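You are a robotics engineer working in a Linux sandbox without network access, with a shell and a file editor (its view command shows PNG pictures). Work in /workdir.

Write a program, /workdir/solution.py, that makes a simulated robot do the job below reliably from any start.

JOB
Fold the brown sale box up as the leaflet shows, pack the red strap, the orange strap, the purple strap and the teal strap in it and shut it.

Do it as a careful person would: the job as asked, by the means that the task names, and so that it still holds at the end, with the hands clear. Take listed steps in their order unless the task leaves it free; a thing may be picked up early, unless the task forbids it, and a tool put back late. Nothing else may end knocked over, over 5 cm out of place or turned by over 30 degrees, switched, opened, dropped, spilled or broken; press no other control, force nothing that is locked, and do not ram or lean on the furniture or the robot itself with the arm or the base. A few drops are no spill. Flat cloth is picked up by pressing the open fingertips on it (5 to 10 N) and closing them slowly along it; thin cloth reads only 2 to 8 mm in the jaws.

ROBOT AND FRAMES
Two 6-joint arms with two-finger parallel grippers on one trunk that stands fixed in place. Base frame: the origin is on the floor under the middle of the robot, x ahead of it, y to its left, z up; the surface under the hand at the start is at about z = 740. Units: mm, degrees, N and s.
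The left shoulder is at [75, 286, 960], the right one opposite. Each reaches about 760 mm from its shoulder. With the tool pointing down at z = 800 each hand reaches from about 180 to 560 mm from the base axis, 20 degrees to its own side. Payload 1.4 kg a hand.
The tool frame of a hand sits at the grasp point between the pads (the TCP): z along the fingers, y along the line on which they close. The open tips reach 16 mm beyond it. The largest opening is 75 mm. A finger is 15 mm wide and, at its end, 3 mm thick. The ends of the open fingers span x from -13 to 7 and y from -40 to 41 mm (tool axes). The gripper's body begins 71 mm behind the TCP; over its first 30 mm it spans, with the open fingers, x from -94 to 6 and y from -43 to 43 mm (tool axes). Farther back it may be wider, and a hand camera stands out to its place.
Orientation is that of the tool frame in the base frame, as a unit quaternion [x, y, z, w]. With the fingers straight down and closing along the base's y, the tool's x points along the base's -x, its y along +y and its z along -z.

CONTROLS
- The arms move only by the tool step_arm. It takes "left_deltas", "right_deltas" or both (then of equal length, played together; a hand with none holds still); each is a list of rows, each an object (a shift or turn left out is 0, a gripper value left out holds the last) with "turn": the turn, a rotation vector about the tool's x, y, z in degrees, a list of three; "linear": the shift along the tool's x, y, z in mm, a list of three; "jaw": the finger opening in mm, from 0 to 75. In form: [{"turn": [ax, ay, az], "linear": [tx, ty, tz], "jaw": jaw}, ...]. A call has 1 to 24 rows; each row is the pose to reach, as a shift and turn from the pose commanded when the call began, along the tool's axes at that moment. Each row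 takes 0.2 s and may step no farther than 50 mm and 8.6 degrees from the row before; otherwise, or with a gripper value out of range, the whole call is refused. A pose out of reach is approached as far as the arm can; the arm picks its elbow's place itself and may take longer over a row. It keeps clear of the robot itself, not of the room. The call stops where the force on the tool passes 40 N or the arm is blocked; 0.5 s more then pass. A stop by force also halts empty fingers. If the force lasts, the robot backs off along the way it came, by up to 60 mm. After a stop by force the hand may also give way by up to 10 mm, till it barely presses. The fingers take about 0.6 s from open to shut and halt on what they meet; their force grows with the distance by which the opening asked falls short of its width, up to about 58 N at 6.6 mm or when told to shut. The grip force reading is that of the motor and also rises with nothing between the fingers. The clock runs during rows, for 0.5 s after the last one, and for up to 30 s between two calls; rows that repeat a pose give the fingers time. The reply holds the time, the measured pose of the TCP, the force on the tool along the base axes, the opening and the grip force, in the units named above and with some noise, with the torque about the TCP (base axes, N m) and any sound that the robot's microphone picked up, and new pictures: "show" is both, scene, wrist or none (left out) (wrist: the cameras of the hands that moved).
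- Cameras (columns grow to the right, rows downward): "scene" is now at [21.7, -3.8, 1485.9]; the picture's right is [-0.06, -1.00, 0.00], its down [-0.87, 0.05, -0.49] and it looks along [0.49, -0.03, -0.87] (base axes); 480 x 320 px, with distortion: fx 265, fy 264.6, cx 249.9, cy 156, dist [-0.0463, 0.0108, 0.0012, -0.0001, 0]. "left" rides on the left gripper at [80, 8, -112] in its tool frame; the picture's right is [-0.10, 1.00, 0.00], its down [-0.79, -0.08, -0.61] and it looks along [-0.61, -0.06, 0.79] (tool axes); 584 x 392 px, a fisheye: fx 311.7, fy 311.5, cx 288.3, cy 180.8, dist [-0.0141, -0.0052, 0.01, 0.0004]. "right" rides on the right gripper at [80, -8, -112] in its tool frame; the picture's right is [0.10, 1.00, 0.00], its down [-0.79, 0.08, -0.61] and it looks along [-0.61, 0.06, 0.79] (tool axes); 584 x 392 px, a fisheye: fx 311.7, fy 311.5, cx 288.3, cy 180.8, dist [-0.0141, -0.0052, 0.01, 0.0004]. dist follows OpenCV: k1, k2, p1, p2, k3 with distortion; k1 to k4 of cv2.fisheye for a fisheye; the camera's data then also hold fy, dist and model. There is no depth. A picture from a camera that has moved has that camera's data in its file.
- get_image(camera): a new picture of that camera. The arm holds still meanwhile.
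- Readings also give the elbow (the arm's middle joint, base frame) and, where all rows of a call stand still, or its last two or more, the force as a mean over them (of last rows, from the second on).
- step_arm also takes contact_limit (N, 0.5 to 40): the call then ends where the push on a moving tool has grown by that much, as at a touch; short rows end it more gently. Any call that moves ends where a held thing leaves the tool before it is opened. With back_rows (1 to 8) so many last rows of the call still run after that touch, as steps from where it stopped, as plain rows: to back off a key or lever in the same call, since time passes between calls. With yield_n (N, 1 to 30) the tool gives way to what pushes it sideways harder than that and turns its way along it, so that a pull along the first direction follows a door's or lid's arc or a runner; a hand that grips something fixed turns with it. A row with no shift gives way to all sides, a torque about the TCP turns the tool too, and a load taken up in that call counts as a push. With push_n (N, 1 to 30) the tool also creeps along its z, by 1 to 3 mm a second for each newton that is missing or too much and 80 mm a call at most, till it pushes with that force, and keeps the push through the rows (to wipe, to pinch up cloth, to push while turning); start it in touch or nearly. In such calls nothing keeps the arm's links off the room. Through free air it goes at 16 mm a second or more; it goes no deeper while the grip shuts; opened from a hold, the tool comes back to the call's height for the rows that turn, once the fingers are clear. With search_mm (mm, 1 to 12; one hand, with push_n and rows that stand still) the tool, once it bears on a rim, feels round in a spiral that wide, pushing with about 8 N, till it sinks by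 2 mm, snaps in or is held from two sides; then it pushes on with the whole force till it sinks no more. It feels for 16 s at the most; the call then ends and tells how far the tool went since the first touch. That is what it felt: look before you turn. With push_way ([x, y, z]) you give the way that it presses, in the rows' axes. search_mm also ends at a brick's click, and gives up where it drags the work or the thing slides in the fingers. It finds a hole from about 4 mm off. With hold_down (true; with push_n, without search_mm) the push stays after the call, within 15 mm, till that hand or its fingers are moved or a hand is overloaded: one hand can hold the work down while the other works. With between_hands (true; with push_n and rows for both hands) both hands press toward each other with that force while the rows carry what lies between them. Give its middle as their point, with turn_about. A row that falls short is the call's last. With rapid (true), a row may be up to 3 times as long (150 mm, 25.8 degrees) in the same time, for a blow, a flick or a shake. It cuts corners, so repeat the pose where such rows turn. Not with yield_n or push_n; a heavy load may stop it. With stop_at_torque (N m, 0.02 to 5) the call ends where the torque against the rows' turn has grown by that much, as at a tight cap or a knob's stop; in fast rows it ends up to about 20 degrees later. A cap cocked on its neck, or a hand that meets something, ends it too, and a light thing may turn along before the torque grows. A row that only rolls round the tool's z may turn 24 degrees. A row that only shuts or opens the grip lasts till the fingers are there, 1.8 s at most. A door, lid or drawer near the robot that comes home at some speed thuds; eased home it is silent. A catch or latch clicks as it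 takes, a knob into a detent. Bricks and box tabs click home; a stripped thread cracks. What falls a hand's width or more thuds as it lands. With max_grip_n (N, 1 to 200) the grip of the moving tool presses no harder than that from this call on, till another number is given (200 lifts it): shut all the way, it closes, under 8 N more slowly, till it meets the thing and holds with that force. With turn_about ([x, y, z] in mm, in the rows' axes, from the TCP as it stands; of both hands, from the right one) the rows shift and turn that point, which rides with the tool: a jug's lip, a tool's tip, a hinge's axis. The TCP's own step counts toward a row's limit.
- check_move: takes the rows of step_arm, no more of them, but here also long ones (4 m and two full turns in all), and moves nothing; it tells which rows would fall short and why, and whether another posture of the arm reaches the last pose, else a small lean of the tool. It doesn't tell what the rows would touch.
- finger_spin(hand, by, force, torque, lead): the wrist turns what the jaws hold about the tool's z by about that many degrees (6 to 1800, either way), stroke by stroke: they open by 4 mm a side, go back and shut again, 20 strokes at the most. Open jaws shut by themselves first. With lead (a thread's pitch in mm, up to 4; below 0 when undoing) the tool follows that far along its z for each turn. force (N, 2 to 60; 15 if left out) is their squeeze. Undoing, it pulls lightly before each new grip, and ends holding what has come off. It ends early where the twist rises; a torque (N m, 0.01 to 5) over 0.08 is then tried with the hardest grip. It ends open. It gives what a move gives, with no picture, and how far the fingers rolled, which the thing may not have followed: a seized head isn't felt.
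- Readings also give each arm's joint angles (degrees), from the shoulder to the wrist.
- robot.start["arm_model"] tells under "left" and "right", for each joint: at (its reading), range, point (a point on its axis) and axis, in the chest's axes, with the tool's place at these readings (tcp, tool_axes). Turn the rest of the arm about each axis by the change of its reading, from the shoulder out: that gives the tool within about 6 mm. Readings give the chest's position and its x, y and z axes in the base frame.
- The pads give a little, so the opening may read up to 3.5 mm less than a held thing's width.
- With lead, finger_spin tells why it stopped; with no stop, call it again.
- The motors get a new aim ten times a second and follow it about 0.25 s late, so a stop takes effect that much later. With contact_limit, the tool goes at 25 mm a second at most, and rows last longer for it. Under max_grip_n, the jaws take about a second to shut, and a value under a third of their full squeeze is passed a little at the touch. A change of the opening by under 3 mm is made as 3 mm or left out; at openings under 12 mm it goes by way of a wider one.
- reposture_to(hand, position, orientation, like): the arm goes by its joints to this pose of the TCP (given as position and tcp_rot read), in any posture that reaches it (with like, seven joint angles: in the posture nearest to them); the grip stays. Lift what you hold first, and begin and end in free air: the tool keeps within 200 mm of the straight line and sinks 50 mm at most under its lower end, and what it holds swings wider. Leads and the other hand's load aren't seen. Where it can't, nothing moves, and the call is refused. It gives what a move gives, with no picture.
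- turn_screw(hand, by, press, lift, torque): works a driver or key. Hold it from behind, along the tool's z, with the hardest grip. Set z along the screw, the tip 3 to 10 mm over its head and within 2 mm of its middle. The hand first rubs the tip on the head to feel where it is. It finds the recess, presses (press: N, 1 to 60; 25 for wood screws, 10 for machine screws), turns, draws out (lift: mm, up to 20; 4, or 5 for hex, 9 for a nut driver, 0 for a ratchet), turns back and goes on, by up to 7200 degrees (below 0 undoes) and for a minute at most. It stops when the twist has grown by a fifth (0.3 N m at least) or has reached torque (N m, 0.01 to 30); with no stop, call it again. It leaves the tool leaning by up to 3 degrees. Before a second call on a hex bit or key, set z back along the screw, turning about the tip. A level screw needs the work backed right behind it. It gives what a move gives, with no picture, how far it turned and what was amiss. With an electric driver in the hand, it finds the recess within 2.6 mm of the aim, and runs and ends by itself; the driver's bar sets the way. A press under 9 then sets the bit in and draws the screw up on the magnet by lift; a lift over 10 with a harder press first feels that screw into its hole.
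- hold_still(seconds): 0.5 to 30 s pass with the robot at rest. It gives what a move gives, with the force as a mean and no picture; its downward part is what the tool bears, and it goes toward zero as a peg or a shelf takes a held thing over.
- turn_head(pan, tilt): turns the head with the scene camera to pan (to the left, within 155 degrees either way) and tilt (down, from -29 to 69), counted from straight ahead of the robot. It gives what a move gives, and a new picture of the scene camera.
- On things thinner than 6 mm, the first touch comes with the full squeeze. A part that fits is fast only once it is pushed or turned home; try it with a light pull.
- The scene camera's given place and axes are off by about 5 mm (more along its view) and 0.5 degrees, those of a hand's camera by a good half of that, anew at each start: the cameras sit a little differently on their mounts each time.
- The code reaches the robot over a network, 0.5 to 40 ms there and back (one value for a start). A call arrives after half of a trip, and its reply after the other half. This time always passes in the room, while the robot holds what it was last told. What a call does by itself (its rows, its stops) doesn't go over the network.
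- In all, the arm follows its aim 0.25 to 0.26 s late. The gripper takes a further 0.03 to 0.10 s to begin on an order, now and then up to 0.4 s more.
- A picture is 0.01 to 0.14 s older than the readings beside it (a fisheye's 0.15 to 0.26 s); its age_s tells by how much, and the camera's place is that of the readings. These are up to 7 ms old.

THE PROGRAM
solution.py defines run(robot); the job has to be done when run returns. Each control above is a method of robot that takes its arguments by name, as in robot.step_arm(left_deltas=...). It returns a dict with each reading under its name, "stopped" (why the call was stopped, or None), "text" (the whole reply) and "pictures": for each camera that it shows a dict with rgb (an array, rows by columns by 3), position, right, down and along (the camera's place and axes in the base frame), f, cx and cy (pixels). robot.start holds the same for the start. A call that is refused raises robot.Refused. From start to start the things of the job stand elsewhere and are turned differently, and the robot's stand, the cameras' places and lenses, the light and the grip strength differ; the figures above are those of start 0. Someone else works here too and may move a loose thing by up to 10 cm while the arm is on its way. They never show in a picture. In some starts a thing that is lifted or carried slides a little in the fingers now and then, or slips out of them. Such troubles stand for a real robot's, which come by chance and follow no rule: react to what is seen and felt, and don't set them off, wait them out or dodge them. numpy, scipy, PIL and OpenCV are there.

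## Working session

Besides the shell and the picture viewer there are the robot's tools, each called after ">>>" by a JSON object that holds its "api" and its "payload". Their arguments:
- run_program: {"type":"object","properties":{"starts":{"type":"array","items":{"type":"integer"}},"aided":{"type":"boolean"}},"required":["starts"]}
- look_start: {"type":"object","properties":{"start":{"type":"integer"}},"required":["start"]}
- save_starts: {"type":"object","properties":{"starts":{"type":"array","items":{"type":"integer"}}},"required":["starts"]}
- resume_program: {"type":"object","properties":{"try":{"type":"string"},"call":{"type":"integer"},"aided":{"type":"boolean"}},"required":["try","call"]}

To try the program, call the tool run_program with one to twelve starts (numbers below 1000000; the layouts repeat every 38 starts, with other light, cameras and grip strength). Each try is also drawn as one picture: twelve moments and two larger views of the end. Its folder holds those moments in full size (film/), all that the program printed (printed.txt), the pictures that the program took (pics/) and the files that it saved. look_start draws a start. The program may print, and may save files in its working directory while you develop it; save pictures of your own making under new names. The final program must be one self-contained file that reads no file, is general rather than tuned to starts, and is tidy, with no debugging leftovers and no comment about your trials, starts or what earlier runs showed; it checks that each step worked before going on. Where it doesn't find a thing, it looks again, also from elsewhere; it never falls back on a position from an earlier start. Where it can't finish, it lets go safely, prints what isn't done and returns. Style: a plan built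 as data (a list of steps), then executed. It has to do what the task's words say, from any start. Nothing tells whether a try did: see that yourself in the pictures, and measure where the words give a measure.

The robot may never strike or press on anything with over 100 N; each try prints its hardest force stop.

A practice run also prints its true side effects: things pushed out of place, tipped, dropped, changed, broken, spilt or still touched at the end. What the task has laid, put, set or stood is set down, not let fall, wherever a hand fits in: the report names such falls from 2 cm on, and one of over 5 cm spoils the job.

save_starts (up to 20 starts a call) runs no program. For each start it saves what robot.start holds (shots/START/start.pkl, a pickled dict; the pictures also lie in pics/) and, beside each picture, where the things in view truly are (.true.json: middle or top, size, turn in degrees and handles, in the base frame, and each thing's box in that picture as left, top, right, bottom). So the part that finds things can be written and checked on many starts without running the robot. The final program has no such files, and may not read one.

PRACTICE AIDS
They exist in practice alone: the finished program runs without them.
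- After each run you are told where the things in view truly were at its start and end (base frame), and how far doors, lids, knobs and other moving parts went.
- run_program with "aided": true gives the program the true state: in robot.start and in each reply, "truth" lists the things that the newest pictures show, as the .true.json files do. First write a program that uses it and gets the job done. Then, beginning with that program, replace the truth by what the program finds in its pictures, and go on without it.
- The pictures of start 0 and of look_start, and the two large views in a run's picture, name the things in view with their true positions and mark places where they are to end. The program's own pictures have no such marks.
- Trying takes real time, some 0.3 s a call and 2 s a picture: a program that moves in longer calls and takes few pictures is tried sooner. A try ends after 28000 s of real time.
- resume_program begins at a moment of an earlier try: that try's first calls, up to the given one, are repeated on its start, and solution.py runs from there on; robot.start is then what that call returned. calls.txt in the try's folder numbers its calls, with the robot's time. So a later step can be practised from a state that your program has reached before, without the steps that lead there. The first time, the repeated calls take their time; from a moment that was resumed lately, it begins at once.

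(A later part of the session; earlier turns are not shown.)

```bash
cd /workdir; sed -n 1,360p src/h_ops.py
```

```text
# Rectangles in the box frame: the flat blank, and where the fingers need the table round it.
BLANK = [((-SIDE_EDGE, -INNER), (SIDE_EDGE, 290)), ((-SIDE, -INNER_EDGE), (SIDE, FLAP_EDGE))]
FINGER_ROOM = [((-25, -260), (45, 0)), ((-25, 0), (25, FLAP_EDGE + 30)), ((-150, 200), (150, 250)), ((-155, -55), (155, -5))]
WALL_ROOM, REACH = 110, 695


def distances(spot):
    return np.linalg.norm(GRID[..., :2] - spot[:2], axis=2)


def from_areas(box, areas, points):
    """How far points on the table are from the nearest of these rectangles."""
    local = apply(inv(box) @ TABLE, points)[..., :2]
    return np.min([np.linalg.norm(local - np.clip(local, low, high), axis=-1) for low, high in areas], 0)


def find_everything(job):
    """Finds the box, the table's edge and the straps, and has each hand learn its errors by the box."""
    world = job.world
    job.robot.turn_head(pan=0, tilt=60)
    overview = job.survey()
    for hand, side in ((job.left, 1), (job.right, -1)):
        centre = (apply(inv(TABLE) @ world.box(), (0, 75 + 110 * side * world.mirror, 0)) + (360, 110 * side, 0)) / 2
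        views = []
        for shift, R in (((-30, 20 * side, 140), tool(0)), ((-20, -20 * side, 100), tool(-80 * side, -60 * side, 15)),
                         ((0, 0, 100), tool(40 * side, -30 * side, 20))):
            job.alone(hand).travel(Aim(centre + shift, R, 75), TABLE)
            views.append(hand.view())
        world.calibrate_mount(views)
        if sum(world.update(view) for view in views) < 2:
            raise Trouble(f'the {hand.name} hand does not see the box where the head saw it')
    straps = np.min([distances(job.strap(colour)) for colour in STRAPS], 0)
    job.edge, job.end, job.bare = world.bare_table(overview, (straps < 55) | (from_areas(world.box(), BLANK, GRID) < 20))
    job.work = vec(np.clip(job.edge + 85, 397, 420), min(-90 * world.mirror, job.end - 475 - 75 * world.mirror), 0)


def strap_aim(spot, body, tilt, jaw, up=0, speed=200):
    """The fingers round a strap that lies at this spot, or so much above it."""
    R = tool(body, body, tilt)
    return Aim(spot + (12 + up) * Z + 6 * R[:, 2] + (lowest_corner(R) - 1) * R[:, 0], R, jaw, speed=speed)


def strap_path(spot, body, tilt):
    return [strap_aim(spot, body, tilt, 75, up) for up in (65, 0)]


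def reach_for(hand, spot, tilts):
    """The place, heading and tilt at which the fingers take a strap.  They hold a far one by its near part."""
    out, body = hand.from_shoulder(spot, TABLE) * (1, 1, 0), hand.outward(spot, TABLE)
    spot = spot - unit(out) * max(0, np.linalg.norm(out) - REACH)
    return spot, body, hand.choose(tilts, lambda tilt: strap_path(spot, body, tilt), TABLE)


def sight(job, hand, colour, tilts):
    """Brings the hand over a strap, or short of it if the tool leans much; returns its place as the hand sees it."""
    for _ in range(4):
        spot = job.strap(colour)
        place, body, tilt = reach_for(hand, spot, tilts)
        job.alone(hand).travel(strap_aim(place - max(0, 2 * tilt - 60) * heading(body), body, tilt, 75, 65), TABLE)
        view = hand.view()
        job.world.age(hand.name, hand.q)
        seen, _ = job.world.find_strap(view, colour, close=True), job.straps.pop(colour)
        if seen is not None:
            job.straps[colour] = seen
            if np.linalg.norm(seen - spot) < 25:
                return seen
    raise Trouble(f'the {colour} strap is not where it was')


def pick(job, hand, colour, tilts, *goal, within=None):
    """Takes a strap by its rim, with the tool leaning outward by the first of the tilts that also suits the goal."""
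    tilts = [tilt for tilt in tilts if hand.room(strap_path(*goal, tilt), within) > 0] or tilts
    spot, body, tilt = reach_for(hand, sight(job, hand, colour, tilts), tilts)
    up = max(0, (tilt - 40) / 2)
    hand.go(strap_aim(spot, body, tilt, 75, 24), within=TABLE)
    hand.settle(2)
    del job.straps[colour]
    hand.go(strap_aim(spot, body, tilt, 75, up, 60), strap_aim(spot, body, tilt, 0, up), within=TABLE, rest=7, max_grip_n=20)
    hand.go(strap_aim(spot, body, tilt, 0, 15, speed=80), within=TABLE, rest=1)
    hand.carries = (colour, tilt, spot)
    check_grip(hand)


def check_grip(hand):
    if not 1.5 * STRAP_RADIUS < hand.width < 2.3 * STRAP_RADIUS:
        colour, hand.carries = hand.carries[0], None
        raise Trouble(f'the {colour} strap is not in the fingers')


def carry(hand, spot, body, within=None):
    hand.travel(strap_aim(spot, body, hand.carries[1], 0, 62), within)
    check_grip(hand)


def set_down(hand, spot, body, within=None):
    """Lowers the strap that the hand carries onto the spot, and lets go of it there."""
    tilt = hand.carries[1]
    hand.go(strap_aim(spot, body, tilt, 0, 28, speed=120), within=within)
    hand.settle(2)
    check_grip(hand)
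    hand.go(strap_aim(spot, body, tilt, 0, speed=60), within=within, rest=2)
    hand.carries, jaw = None, hand.width + 11
    hand.go(strap_aim(spot, body, tilt, jaw), within=within)
    hand.go(strap_aim(spot, body, tilt, jaw, 20, speed=80), strap_aim(spot, body, tilt, jaw, 65), within=within)


def clearance(job, points):
    """How far points on the table are from all that the blank sweeps on its way to the work place,
    and from where the fingers need room there."""
    world = job.world
    swept = [from_areas(world.box(x), BLANK, points) for x in np.linspace(world.x[:3], job.work, 8)]
    return np.min(swept + [from_areas(world.box(job.work), FINGER_ROOM, points)], 0)


def free_spot(job, hand, colour):
    """Bare table near a strap, within easy reach, clear of the work and the other straps, with room
    for the gripper's body beyond it."""
    others = np.min([distances(job.strap(other)) for other in STRAPS if other != colour], 0)
    beyond, x, y = np.roll(job.bare, -int(70 / CELL), 0), GRID[..., 0], GRID[..., 1]
    rooms = ((clearance(job, GRID), 60, 42), (others, 90, 65), (job.bare, 50, 32), (beyond, 55, 0),
             (x - job.edge, 60, 45), (job.end - y, WALL_ROOM + 10, 80), (y + NARROW, 5, 0),
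             (230 - np.abs(distances(hand.chain.points[0]) - 370), 110, 0))
    cost = distances(job.strap(colour)) + sum(20 * np.maximum(0, wanted - room) + 200 * np.maximum(0, needed - room)
                                              for room, wanted, needed in rooms)
    return GRID[np.unravel_index(cost.argmin(), cost.shape)]


def make_handy(job, colour, clear=-1):
    """Moves a strap aside if it lies far off, by the wall or by what stands on the right, or not so clear of the work."""
    for _ in range(4):
        put_back(job)
        spot = job.strap(colour)
        hand, cramped = job.nearest(spot), not -NARROW < spot[1] < job.end - WALL_ROOM
        if not cramped and clearance(job, spot) > clear and hand.room(strap_path(spot, hand.outward(spot, TABLE), 16), TABLE) > 5:
            return
        target = free_spot(job, hand, colour)
        if np.linalg.norm(target - spot) < 15:
            return
        tilts = (39, 32, 46, 50, 24, 16, 8, 0) if cramped else (0, 8, 16, 24, 32, 39, 46, 50)
        pick(job, hand, colour, tilts, target, hand.outward(target, TABLE), within=TABLE)
        carry(hand, target, hand.outward(target, TABLE), TABLE)
        set_down(hand, target, hand.outward(target, TABLE), TABLE)
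        seen = job.world.find_strap(hand.view(), colour, close=True)
        if seen is None:
            raise Trouble(f'the {colour} strap is not where it was put')
        job.straps[colour] = seen


def make_room(job):
    put_back(job)
    for colour in STRAPS:
        if clearance(job, job.strap(colour)) < STRAP_RADIUS + 15:
            make_handy(job, colour, STRAP_RADIUS + 15)


def put_back(job):
    """Sets a strap that is still in a hand down where it was taken from."""
    for hand in job.hands:
        if hand.carries:
            spot = hand.carries[2]
            carry(hand, spot, hand.outward(spot, TABLE), TABLE)
            set_down(hand, spot, hand.outward(spot, TABLE), TABLE)


def is_square(job, shift, turn):
    off = job.world.x[:3] - job.work
    return np.linalg.norm(off[:2]) < shift and abs(np.degrees(off[2])) < turn


def square_up(job):
    """Slides the box to where both arms reach all round it, with a fingertip of each hand pressed on it."""
    world = job.world
    for _ in range(5):
        if is_square(job, 11, 3):
            return
        on_table = lambda p, x=None: apply(inv(TABLE) @ world.box(x), p)
        on_lid = [(x, y, CARD) for y in (255, 225, 195) for x in (0, 40)]
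        places = {job.hand(FRONT_END): (0, -30, CARD),
                  job.hand(LID_END): next((p for p in on_lid if on_table(p)[0] > job.edge + 35), on_lid[-1])}
        tools = {}
        for hand, place in places.items():
            ends = [on_table(place), on_table(place, job.work)]
            body = hand.outward(np.mean(ends, 0), TABLE)
            tools[hand] = hand.choose([tool(body, body, tilt) for tilt in (0, 8, 16, 24, 32, 40)],
                                      lambda R: [Aim(p + up * Z, R, 0) for p in ends for up in (0, 70)], TABLE)
            hand.travel(Aim(ends[0] + 70 * Z, tools[hand], 0), TABLE)
            job.look(hand)
        steps = np.abs((job.work - world.x[:3]) * (1, 1, 200)).sum() / 12
        slip = np.clip(.3 * (job.work - world.x[:3]), (-10, -10, -.08), (10, 10, .08))
        poses = np.linspace(world.x[:3], job.work + slip, 3 + int(steps))
        paths = {hand: np.array([on_table(place, x) for x in poses]) for hand, place in places.items()}
        tip = lambda hand, k, up=0, **options: Aim(paths[hand][k] + up * Z, tools[hand], 0, **options)
        together = lambda aims, rest: play({hand: hand.rows(aims(hand), TABLE, rest) for hand in paths})
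        together(lambda hand: [tip(hand, 0, 8, speed=100)], 3)
        together(lambda hand: [tip(hand, 0, speed=30), tip(hand, 0, push=-10 * Z)], 2)
        together(lambda hand: [tip(hand, k + 1, push=5 * unit(way) - 10 * Z)
                               for k, way in enumerate(np.diff(paths[hand], axis=0))], 2)
        together(lambda hand: [tip(hand, -1), tip(hand, -1, 70, speed=120)], 3)
        world.x[world.BOX] = job.work
        world.loosen(12, 4)
        for hand in places:
            job.look(hand)
    raise Trouble('the box does not slide into place')


class Bender:
    """Bends a panel up with one hand.  One fingertip pins the card down inside the crease, while the
    other takes the panel by its edge.  The tool rolls about the pin to raise that other finger."""
    PRESS, GRIP = 27, 11

    def __init__(self, hand, name, along, body, roll, held=False):
        _, crease, self.way, _ = PANELS[name]
        self.hand, self.name, self.upright, self.roll, self.held = hand, name, tool(body), roll, held
        self.crease = vec(*crease, 0) + along * np.abs(np.cross(self.way, Z))
        self.length = max((vec(*corner) - crease) @ self.way[:2] for part in family(name) for corner in PANELS[part][3])
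        self.finger = -int(np.sign(self.upright[:, 1] @ self.way))
        self.stand(0)

    def stand(self, rest):
        """Puts the pin as far in as the open jaws span, with the panel resting at this angle."""
        self.inside = min(70.5 - self.length * cos(rest) - 2 * (rest > 20), 54)
        self.pin, self.radius = self.crease - self.inside * self.way + CARD * Z, min(self.inside - 14, .72 * self.length)

    def rolled(self, roll):
        return rot(np.cross(self.way, Z), roll) @ self.upright

    def above(self, height, roll=0, out=0, speed=200):
        return Aim(self.pin + height * Z + out * self.way, self.rolled(roll), 75, self.finger, speed=speed)

    def watching(self, steep=False):
        """A low panel's angle shows best from beyond its edge, a steep one's from inside."""
        outs = (self.inside - 80,) if steep else (55, 35, 0, -20)
        return self.hand.choose([self.above(70, out=out) for out in outs], lambda aim: [aim])

    def pinned(self, roll, jaw, share=1., inward=0, **options):
        return Aim(self.pin, self.rolled(roll), jaw, self.finger, -share * self.PRESS * Z - inward * self.way, **options)

    def on_face(self, angle):
        """A place on the outside of the panel, when that stands at this angle."""
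        return self.crease + CARD / 2 * Z + rot(np.cross(self.way, Z), angle) @ (self.radius * self.way - CARD / 2 * Z)

    def outer(self, angle, roll, jaw, up=0, **options):
        return Aim(self.on_face(angle) + up * Z, self.rolled(roll), jaw, -self.finger, **options)

    def pin_at(self):
        return self.hand.tip(self.pinned(0, self.hand.width))

    def span(self, roll, angle):
        """The opening at which the outer finger holds the panel at this angle."""
        if angle < 90 + roll:
            return self.inside * cos(roll) + self.length * cos(angle - roll) + 1.4 * (sin(angle - roll) - sin(roll))
        return (self.inside * sin(angle) + 1.4 * (1 + cos(angle))) / sin(angle - roll)

    def come_down(self, rest):
        """Straddles the panel and presses the pin down; a flat panel needs the outer finger on the table."""
        self.stand(rest)
        hand, top, out = self.hand, self.length * sin(rest), 6 * (rest > 25)
        roll = np.interp(rest, (10, 14, 20), (-4.3, -1, 0))
        hand.go(self.above(top + 9, roll, out, 80))
        hand.settle(1, 3)
        if out:
            hand.go(self.above(top - 15, roll, out, 80), rest=0)
        if rest > 8:
            hand.go(self.above(6, roll, 0, 80))
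            hand.settle()
        hand.go(self.above(0, roll, 0, 30), self.pinned(roll, 75, .85), self.pinned(roll, 75), rest=1)
        if not -13 < self.pin_at()[2] - CARD < 6:
            raise Trouble('the fingertip does not bear on the card')
        return roll

    def pry(self, rest, most):
        """Lifts a low panel by the friction on its edge; returns the roll and the angle that it ends at."""
        hand, first, flat = self.hand, self.come_down(rest), rest < 13
        span = self.inside + self.length * cos(rest) - 2
        if flat:
            hand.go(*[self.pinned(roll, 40, span=span, speed=10) for roll in (first, first + 1, 1)], max_grip_n=7)
        else:
            hand.go(self.pinned(first, span - 8, span=span), max_grip_n=self.GRIP)
        if rest < 30:
            self.inside, self.pin[:2] = hand.width + 1.5 - self.length * cos(rest), self.pin_at()[:2]
        angle = lambda roll: roll + asin(sin(rest) + (2 * flat + self.inside * sin(roll)) / self.length)
        reach = hand.choose(range(self.roll, 20, -4), lambda roll: [self.pinned(roll, 45)])
        last = max([roll for roll in range(reach + 1) if angle(roll) <= most], default=0)
        rolls = [roll for roll in (2, 4, 7, *range(10, self.roll, 5)) if roll < last] + [last]
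        spans = [min(hand.width, self.span(roll, angle(roll)) - 2) for roll in rolls]
        hand.go(*[self.pinned(roll, spans[-1] - 8, inward=3, span=span, speed=30 if roll < 16 else 50)
                  for roll, span in zip(rolls, spans)], rest=1, max_grip_n=self.GRIP)
        return last, angle(last)

    def close_over(self, roll, most):
        """Shuts the jaws on a panel that stands steep enough to slide on the finger; returns its angle."""
        reached = min(90 + roll + asin((self.inside * cos(roll) - 7) / self.length), most)
        span = self.span(roll, reached)
        spans = np.linspace(self.hand.width, span, max(2, int((self.hand.width - span) / 3.1) + 1))[1:]
        self.hand.go(*[self.pinned(roll, span) for span in spans], rest=4, max_grip_n=30)
        return reached

    def release(self, roll):
        self.hand.go(*[self.pinned(roll, jaw) for jaw in np.linspace(self.hand.width + 4, 75, 4)],
                     self.pinned(0, 75, .5), self.above(65, 8, speed=120), self.watching(), rest=2)

    def lay_over(self, rest, most, force):
        """Sweeps a steep panel over with the outer fingertip on its face, and presses it down with that tip."""
        self.come_down(rest)
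        reaches = [self.on_face(angle) - self.pin for angle in (100, 112, 124, 136, 146, 154)]
        path = [(asin(v[2] / np.linalg.norm(v)), np.linalg.norm(v)) for v in reaches]
        path = [*np.linspace((0, 75), path[0], 6)[1:-1], *path]
        self.hand.go(*[self.pinned(roll, jaw, .9, speed=70) for roll, jaw in path], rest=2, max_grip_n=25)
        roll, jaw = path[-1]
        self.hand.go(*[self.outer(angle, roll, jaw, push=-push * Z)
                       for angle, roll, push in np.linspace((154, roll, 16), (most, 3, force), 6)[1:]], rest=8, max_grip_n=60)
        self.hand.go(self.outer(142, 3, jaw, speed=60), self.outer(120, 3, (jaw + 75) / 2, speed=100),
                     *[self.outer(angle, 3, 75, up, speed=100) for angle, up in ((95, 0), (65, 0), (65, 40))],
                     self.watching(steep=True), rest=2)

    def push_over(self, rest, most, force):
        """Does the same with shut fingers and no pin, where the other hand holds the box."""
        self.radius = .76 * self.length
        face = lambda angle, out, up: self.on_face(angle) + (2.6 * sin(angle) + out) * self.way + up * Z
        R = self.hand.choose([self.rolled(roll) for roll in (0, 5, 10)], lambda R: [Aim(face(rest, 20, 40), R, 0)])
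        shut = lambda angle, out=0, up=0, **options: Aim(face(angle, out, up), R, 0, **options)
        self.hand.go(shut(rest, 20, 40), rest=2)
        self.hand.go(shut(rest, 20, speed=100), rest=1, max_grip_n=30)
        self.hand.go(*[shut(angle, push=-inward * self.way, speed=70) for angle, inward in np.linspace((rest, 0), (138, 2), 7)],
                     shut(most - 4, push=-4 * self.way - 3 * Z), rest=2)
        self.hand.go(*[shut(most, push=-4.5 * self.way - share * force * Z) for share in (.4, .6, .8, 1)], rest=8)
        self.hand.go(*[shut(angle, speed=100) for angle in (most - 8, 125, 105, 85)], shut(65, 8), shut(65, 8, 40),
                     self.watching(steep=True), rest=2)


def bend(job, bender, wanted, most, presses=0):
    """Bends a panel, by up to `most` degrees, till it rests at the wanted angle or more and has
    been pressed over so many times."""
    name, force = bender.name, 22 if bender.held else 16
    bender.hand.travel(bender.watching())
    job.doubt(name)
    for _ in range(12):
        job.look(bender.hand)
        rest = job.angle(name)
        if rest >= wanted and presses <= 0:
            return
        if not is_square(job, 35, 12):
            raise Trouble('the box has slid away')
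        job.world.expect(name, rest + 25, 25)
        if rest < 55:
            roll, reached = bender.pry(rest, most)
            if reached - roll > 68 and most > 120:
                reached = bender.close_over(roll, most)
            bender.release(roll)
            job.world.expect(name, max(rest, .5 * reached), 15)
        else:
            (bender.push_over if bender.held else bender.lay_over)(rest, most, force)
            force, presses = min(force + 4, 27), presses - 1
            job.world.expect(name, 85, 12)
            for ear in family(name)[1:]:
                job.world.expect(ear, -10, 8)
    raise Trouble(f'the {name} panel does not stay up')
```

```bash
cd /workdir; sed -n 360,700p src/h_ops.py; cat src/i_plan.py
```

```text
def fold_side(job, name):
    bend(job, Bender(job.hold('by the lid'), name, -30, 90, roll=44, held=True), 86, 153, presses=2)


def crease_top(job):
    """Bends the top of the front wall, so that it gives first later on and a fingertip gets under the inner wall."""
    bend(job, Bender(job.alone(job.hand(FRONT_END)), 'top', -25, 0, roll=40), 12, 56)


def crease_on_lid(job, name, along, body, wanted, most):
    bend(job, Bender(job.alone(job.hand(LID_END)), name, along, body, roll=44), wanted, most)


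def tuck_ear(job, side, end):
    """Turns an ear in: one finger swings it square, then the other takes it round against the side wall."""
    mark = '+' if side > 0 else '-'
    name, most = ('back ear' if end == LID_END else 'front ear') + mark, 164
    hand = job.hold('by the front' if end == LID_END else 'by the lid')
    lean = max(0, 42 / np.tan(np.radians(job.world.angles()['side' + mark])))

    def aim(R, out, along, z, jaw, finger, speed):
        tip = vec(side * (SIDE + out), end * (EAR + along), z) - (6.5 - lowest_corner(R)) * R[:, 0]
        return Aim(tip, R, jaw, finger * side * int(np.sign(R[0, 1])), speed=speed)

    def swing(R, a, z=10, speed=70):
        out = np.interp(a, (0, 30), (lean, 0)) - 44 * sin(a) + 1.4 * cos(a)
        return aim(R, out, 44 * cos(a) + 1.4 * sin(a), z, 65, 1, speed)

    def squeeze(R, a, z=28, speed=70, along=None):
        wall = np.interp(a, (135, 155), (lean, 1))
        out = wall - 46 * sin(a) + np.interp(a, (45, 90, 135), (5.5, 2, -1.4))
        jaw = (wall + np.interp(a, (30, 80, 130, 150), (7, 16, 16, 1.5)) - out) / abs(R[0, 1])
        return aim(R, out, along or 46 * cos(a) + 1.4 * sin(a), z, jaw, -1, speed)

    R = hand.choose([tool(end * body, -end * 90, tilt) for tilt in (0, 10, 20, 30) for body in (85, 78, 71, 64)],
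                    lambda R: [swing(R, -35, 70), swing(R, 95), squeeze(R, 20), squeeze(R, most), squeeze(R, 60, 70)])
    hand.travel(swing(R, -30, 70, 200))
    job.doubt(name)
    for _ in range(4):
        job.look(hand)
        rest = job.angle(name)
        if rest >= 76:
            return
        job.world.expect(name, 65, 35)
        if rest < 35:
            first = min(rest, -15) - 14 - .7 * (90 - abs(bearing(-R[:, 0]))) * (side * end < 0)
            hand.go(swing(R, first, 70, 200), rest=2)
            hand.go(swing(R, first, 10, 100), *[swing(R, a) for a in np.linspace(first, 98, 12)[1:]], rest=1)
            hand.go(swing(R, 65, 15, 100), swing(R, 35, 25, 100), aim(R, -20, 66, 28, 65, 1, 150), rest=0)
        else:
            hand.go(squeeze(R, 20, 70, 200, 66), rest=2)
        hand.go(squeeze(R, 20, 28, 150, 66), *[squeeze(R, a) for a in np.linspace(20, most, 16)], rest=4, max_grip_n=25)
        hand.go(*[squeeze(R, a) for a in (145, 130, 110, 85, 65)], squeeze(R, 65, 70, 150))
        most = min(most + 8, 172)
        job.world.expect('side' + mark, 86, 4)
        for ear in family('side' + mark)[1:]:
            job.world.expect(ear, 80 if ear == name else job.world.angles()[ear], 20 if ear == name else 2)
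    raise Trouble(f'the {name} does not stay in')


def nudge_panel(job, hand, name, place, way, past):
    """Pushes an upright panel with shut fingers, till it is so far past this place; returns its angle."""
    aim = lambda R, on, up=0, speed=200: Aim(place + (on - 4.4) * way + up * Z, R, 0, speed=speed)
    R = hand.choose([tool(90 * abs(way[0]), hand.outward(place), tilt) for tilt in (0, 8, 16, 24, 32)],
                    lambda R: [aim(R, -18, 40), aim(R, past)])
    hand.travel(aim(R, -18, 40))
    hand.go(aim(R, -18, 0, 100), aim(R, past, 0, 40), rest=2)
    hand.go(aim(R, -10, 0, 40), aim(R, -10, 40, 150))
    job.world.expect(name, 86, 6)
    job.look(hand)
    return job.angle(name)


def true_up(job, side):
    """Sets a side wall upright, so that its front ear lies level under the top of the front wall, and
    takes that ear back if it has gone in too far to lie against the wall."""
    hand, mark = job.hold('by the lid'), '+' if side > 0 else '-'
    if job.world.angles()['front ear' + mark] > 96:
        nudge_panel(job, hand, 'front ear' + mark, vec(side * (SIDE - 42), -EAR, 38), -Y, 6)
    if nudge_panel(job, hand, 'side' + mark, vec(side * SIDE, -30, 40), -side * X, 4) < 80:
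        raise Trouble('the side wall leans outward')


def before_front(y, z, inward=0, down=0, speed=70):
    return Aim((0, y, z), tool(0, 90, 45), 0, 1, (0, inward, -down), speed=speed)


def on_front(z, jaw=0, **options):
    """The fingers round the doubled front wall, or on its top."""
    return Aim((0, -83 + 1.5 * (z > 50), z), tool(0), jaw, **options)


def break_top(hand):
    """Swings the front wall upright from under the inner wall's edge.  Then the tip pushes just above
    the creases, so that the top's crease gives before the inner wall's."""
    radius = lambda a: np.interp(a, (0, 30), (90, 84))
    hand.go(before_front(-208, 8))
    hand.settle()
    hand.go(before_front(-200, 3), before_front(-180, 3), *[
        before_front(-FRONT - radius(a) * cos(a), 1.4 + radius(max(a, 30)) * sin(a))
        for a in (8, 15, 25, 40, 55, 70, 85, 97)], rest=1)
    for higher in (0, 4, 8):
        for inside, z, inward, down in ((-6, 61, 0, 0), (2, 61, 3, 2), (8, 58, 6, 6), (14, 53, 7, 8)):
            hand.go(before_front(inside - FRONT, z + higher, inward, down, 40), rest=1)
        if hand.tip(before_front(0, 0))[1] > 18 - FRONT:
            break
    hand.go(before_front(-FRONT, 66), before_front(-FRONT - 35, 66), before_front(-FRONT - 75, 70), rest=0)


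def wipe_over(hand):
    """Wipes the top and the inner wall down over the ears with one finger, while the other backs the front wall."""
    wipe = lambda inside, z, tilt, clear, push=(0, 0), speed=40: Aim(
        (0, inside - FRONT, z), tool(0, 90, tilt), (inside + clear) / cos(tilt), 1, (0, *push), speed=speed)
    hand.go(wipe(-75, 70, 45, 115, speed=100), wipe(-20, 72, 45, 60, (1, 0), 70), wipe(10, 74, 45, 30, (3, -1), 70),
            rest=1, max_grip_n=25)
    for place in ((25, 74, 45, 12, (3, -3.5)), (30, 68, 40, 7, (2, -4.3)), (34, 59, 30, 5, (.8, -5)),
                  (35, 50, 21, 3, (0, -5)), (34, 41, 13, 1.4, (0, -5)), (32, 28, 6, 1.4, (0, -5)), (25, 16, 0, 1.4, (0, -4))):
        hand.go(wipe(*place), rest=2)
    if hand.tip(on_front(15))[2] > 27:
        raise Trouble('the inner wall does not go down')


def catch_tabs(hand):
    """Squeezes the inner wall against the front wall, and eases it down till its tabs catch in their slots."""
    hand.clicks = 0
    for squeeze in (45, 50, 58):
        hand.go(Aim((0, -FRONT - CARD / 2, 15), tool(0), 0, -1, speed=40), rest=10, max_grip_n=squeeze)
        for ease in (15, 7):
            hand.go(on_front(15), rest=5, max_grip_n=ease)
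        hand.go(on_front(8, push=-10 * Z, speed=15))
        if hand.clicks:
            break
    hand.go(on_front(9, 30), max_grip_n=25)
    hand.go(on_front(75, 30), on_front(90, 75))


def roll_front(job):
    """Rolls the front wall over the ears, and presses on its top till the tabs of the inner wall click home."""
    world, hand = job.world, job.hold('from behind')
    hand.travel(before_front(-212, 50, speed=200))
    job.look(hand)
    rest = job.angle('front')
    if rest < 82:
        for name, angle in dict(front=50, top=45, inner=50).items():
            world.expect(name, angle, 25)
        if rest < 28:
            break_top(hand)
        wipe_over(hand)
        catch_tabs(hand)
    else:
        hand.travel(on_front(90, 75))
    for name in ('top', 'inner', 'side+', 'side-', 'front ear+', 'front ear-'):
        world.expect(name, 90, 1.5)
    world.expect('front', 70, 25)
    job.look(hand)
    if job.angle('front') < 82:
        for name in ('top', 'inner'):
            world.expect(name, 50, 25)
        raise Trouble('the front wall has sprung back')
    for force in (23, 27, 30):
        hand.go(on_front(70), rest=5)
        hand.settle()
        hand.go(on_front(53, speed=40), on_front(53, push=-force * Z))
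        stands = hand.tip(on_front(53))[2] > 40
        hand.go(on_front(53), on_front(90, speed=100), rest=1)
        if not stands:
            world.expect('front', 50, 25)
            raise Trouble('the front wall does not stand')
        if hand.clicks:
            return
    raise Trouble('the tabs of the inner wall did not click home')


def behind_lid(angle, x=0, up=135, out=0, body=0, roll=0, jaw=0, push=(0, 0, 0), speed=100):
    """A fingertip on the outside of the lid, which has swung by this angle: first with the back wall,
    then on its own."""
    T = placed(dict(back=min(angle, 90), lid=max(angle - 90, 0)))['lid']
    R = rot(-X, np.interp(angle, (35, 90, 170), (62, 48, 45))) @ rot(-Y, roll) @ tool(body)
    return Aim(apply(T, (x, LID + up, -out)), R, jaw, -1 if body > -45 else 1, push, speed=speed)


def get_under_lid(job, hand):
    low = job.angle('back') - 8
    hand.travel(Aim((0, 330, 110), behind_lid(0).R, 0))
    hand.go(Aim((0, 320, min(behind_lid(low).tip[2], 110)), behind_lid(0).R, 0, speed=100), rest=1)
    return np.linspace(low, 85, 6)


def raise_back(job):
    """Lifts the lid off the table by a wing, then pushes the back wall upright from behind."""
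    world, hand = job.world, job.hold('by the base')

    def at_wing(angle, jaw, up=0, wide=0, speed=100):
        R = tool(-90, 90, np.interp(angle, (0, 68), (-15, 10)))
        return Aim(apply(placed(dict(back=angle))['lid'], (.5 - WING - wide / 2, 240, 24)) + (12 - up) * R[:, 2],
                   R, jaw + wide, speed=speed)

    wide = (WING_EDGE - WING) * cos(world.angles()['wing-'])
    if job.angle('back') < 10:
        hand.travel(at_wing(0, 30, 60, wide, 200))
        job.look(hand)
        hand.go(at_wing(0, 30, 0, wide))
        hand.go(at_wing(0, 0, speed=30), rest=7, max_grip_n=15)
        for _ in range(3):
            if hand.width > 7:
                hand.wait(5)
        world.expect('back', 17, 8)
        world.expect('wing-', 55, 8)
        hand.go(*[at_wing(angle, 0) for angle in np.linspace(0, 68, 7)[1:]], rest=8)
        hand.go(*[at_wing(angle, 0) for angle in (55, 41, 28)], at_wing(28, 30, 0, wide, 50))
        hand.go(at_wing(28, 30, 70, wide))
        job.look(hand)
        if job.angle('back') < 10:
            raise Trouble('the lid has not come off the table')
    angles = get_under_lid(job, hand)
    world.expect('back', 38, 12)
    hand.go(*[behind_lid(angle) for angle in (*angles, 100)], rest=20)
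    hand.go(*[behind_lid(angle) for angle in (80, 60, 40, 28)], Aim((0, 330, 110), behind_lid(0).R, 0))
    job.survey()
    if job.angle('back') < 25:
        raise Trouble('the back wall has not been up')


def pack(job, colour):
    """Lays a strap flat in a free corner of the box."""
    world = job.world
    if not any(hand.carries for hand in job.hands):
        make_handy(job, colour)
    hand = next((hand for hand in job.hands if hand.carries), None) or job.nearest(job.strap(colour))
    end = LID_END if hand is job.hand(LID_END) else FRONT_END
    corners = [vec(30 * side, 30 * row * end, CARD) for row in (1, -1) for side in (1, -1)]
    corner = next(c for c in corners if all(np.linalg.norm(c - taken) > 1 for taken in job.packed.values()))
    body = -45 * end
    if not hand.carries:
        pick(job, hand, colour, (0, 8, 16, 24, 30), corner, body)
    carry(hand, corner, body)
    job.look(hand)
    set_down(hand, corner, body)
    seen = world.find_strap(job.look(hand), colour)
    seen = job.strap(colour) if seen is None else seen
    if np.linalg.norm(apply(inv(world.box()) @ TABLE, seen) - corner) > 18:
        raise Trouble(f'the {colour} strap does not lie in its corner')
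    job.packed[colour] = corner


def astride_lid(angle, x, roll=32, **options):
    """One fingertip on the lid, and the other, as the tool rolls, past its near edge and below it."""
    return behind_lid(angle, x, 120, body=-90, roll=roll, jaw=62, **options)


def lid_lags(hand, angle, aim):
    """Goes to an aim that puts the lid at this angle; returns how far short of that the lid has stopped."""
    hand.go(aim)
    return (hand.tip(aim) - aim.tip) @ (0, sin(angle), -cos(angle))


def tuck_wing(job, hand):
    """Swings the lid over, while the hand's second finger bends the springy near wing in past the side wall."""
    hand.go(*[behind_lid(angle) for angle in get_under_lid(job, hand)], behind_lid(90, -20, 130, body=-40),
            behind_lid(95, -40, 125, body=-90), astride_lid(105, -52, 10), astride_lid(115, -52))
    job.world.expect('back', 65, 25)
    job.world.expect('lid', 40, 30)
    for x in (-22, -18, -14):
        pushing = lambda angle, **options: astride_lid(angle, x, push=4 * X, **options)
        hand.go(astride_lid(115, -38, push=2 * X, speed=50), pushing(115, speed=50))
        if all(lid_lags(hand, angle, pushing(angle)) < 10 for angle in (128, 137, 145, 152)):
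            hand.go(astride_lid(152, -32), astride_lid(152, -32, -5), astride_lid(152, 26, -5), rest=0)
            return
        hand.go(pushing(128), pushing(115), astride_lid(115, -52))
    raise Trouble('the wing does not go in')


def on_lid(lid, **options):
    return astride_lid(90 + lid, 26, 0, **options)


def at_front(y, z, speed=100):
    return Aim((0, y, z), tool(0, 90, 45), 0, speed=speed)


def on_flap(lid, flap):
    """Shut fingertips on the outside of the flap."""
    return at_front(*apply(placed(dict(back=90, lid=lid, flap=flap))['flap'], (0, FLAP + 24, -2))[1:])


def tuck_flap(hand, guide, lid):
    """The guide bends the flap inward and goes down with it, till its edge is inside the front wall."""
    guide.go(at_front(-135, 62), at_front(-135, on_flap(lid, 35).tip[2] + 15))
    hand.go(on_lid(lid, speed=50), rest=1)
    guide.go(*[on_flap(lid, flap) for flap in (35, 55, 75, 90, 100, 108)], rest=2)
    lids = np.arange(lid, 82, 1.5)
    play({hand: hand.rows([on_lid(lid, push=-3 * Z) for lid in lids]), guide: guide.rows([on_flap(lid, 108) for lid in lids])})
    guide.go(at_front(-90, 66, 50), at_front(-140, 90), rest=0)


def flap_is_out(world, view):
    """Whether card shows farther out before the middle of the front wall than at its ends."""
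    strips = np.meshgrid((-78, -72, 72, 78, -30, -10, 10, 30), np.arange(-125, -60), [0], indexing='ij')
    strips = apply(inv(TABLE) @ world.box(), np.stack(strips, -1)[:, :, 0])
    ends, middle = world.from_above(view, view.mask('card'), 45, strips).sum(1).reshape(2, -1).mean(1)
    return middle - ends > 7


def shut(job):
    """Brings the lid down with its wings and its flap inside.  The near wing, which presses against
    its side wall, keeps it shut."""
    world, hand, guide = job.world, job.hand(LID_END), job.hand(FRONT_END)
    lid = job.angle('back') + job.angle('lid') - 90
    if lid < 52:
        tuck_wing(job, job.hold('by the rim'))
        guide.go(at_front(-74, 51), at_front(-78, 62, 50), rest=1)
        lid = 65
    else:
        job.alone(guide).travel(at_front(-135, 62))
        if world.angles()['flap'] < 60:
            guide.go(at_front(-135, 10), *[at_front(y, z, 50) for y, z in ((-95, 10), (-95, 56), (-84, 72), (-82, 85), (-135, 85))])
            lid = 66
        hand.travel(on_lid(lid - 15))
    for name, angle, spread in (('back', 90, 8), ('lid', 70, 20), ('wing-', 88, 2)):
        world.expect(name, angle, spread)
    if lid < 80:
        tuck_flap(hand, guide, lid)
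    hand.go(on_lid(82), on_lid(91), on_lid(91, push=-8 * Z), rest=20)
    hand.go(on_lid(91), on_lid(91, out=10, speed=30), on_lid(91, out=40), rest=0)
    world.expect('lid', 88, 8)
    world.expect('flap', 90, 2)
    view = job.survey()
    if job.angle('back') + job.angle('lid') > 168 and flap_is_out(world, view):
        for name, angle in dict(back=90, lid=86, flap=45).items():
            world.expect(name, angle, 2)
        raise Trouble('the flap lies outside the front wall')
    if job.angle('back') + job.angle('lid') < 170:
        raise Trouble('the lid has sprung open')


Step = namedtuple('Step', 'text action arguments', defaults=[()])

PLAN = [
    Step('find the box and the straps', find_everything),
    Step('move the straps out of the way', make_room),
    Step('slide the blank within reach', square_up),
    Step('fold the far side up', fold_side, ('side+',)),
    Step('fold the near side up', fold_side, ('side-',)),
    Step('crease the top of the front wall', crease_top),
    Step('turn the far back ear in', tuck_ear, (1, LID_END)),
    Step('turn the near back ear in', tuck_ear, (-1, LID_END)),
    Step('turn the far front ear in', tuck_ear, (1, FRONT_END)),
    Step('turn the near front ear in', tuck_ear, (-1, FRONT_END)),
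    Step('set the near side upright', true_up, (-1,)),
    Step('set the far side upright', true_up, (1,)),
    Step('roll the front wall over the ears and lock it', roll_front),
    Step('crease the flap', crease_on_lid, ('flap', 0, 0, 85, 168)),
    Step('crease the far wing', crease_on_lid, ('wing+', 225, -90, 87, 168)),
    Step('crease the near wing', crease_on_lid, ('wing-', 225, -90, 38, 92)),
    Step('fold the back wall up', raise_back),
    *[Step(f'pack the {colour} strap', pack, (colour,)) for colour in STRAPS],
    Step('shut the lid', shut)]
TRIES = 6


def carry_out(job, step):
    """Does a step, which checks itself; after trouble the hands let go and the box is found anew."""
    for attempt in range(TRIES):
        try:
            if attempt:
                job.let_go()
                job.survey()
                if step.action not in (find_everything, make_room, square_up, raise_back, pack, shut) \
                        and not is_square(job, 25, 8):
                    make_room(job)
                    square_up(job)
            step.action(job, *step.arguments)
            return True
        except (Trouble, job.robot.Refused) as trouble:
            print(f'Trouble in "{step.text}": {trouble}')
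    return False


def run(robot):
    job = Job(robot)
    done = next((k for k, step in enumerate(PLAN) if not carry_out(job, step)), len(PLAN))
    for finish in (put_back, Job.let_go):
        try:
            finish(job)
        except (Trouble, robot.Refused) as trouble:
            print(f'Trouble in letting go: {trouble}')
    print('Not done: ' + '; '.join(step.text for step in PLAN[done:]) if PLAN[done:] else 'The box is packed and shut.')
```

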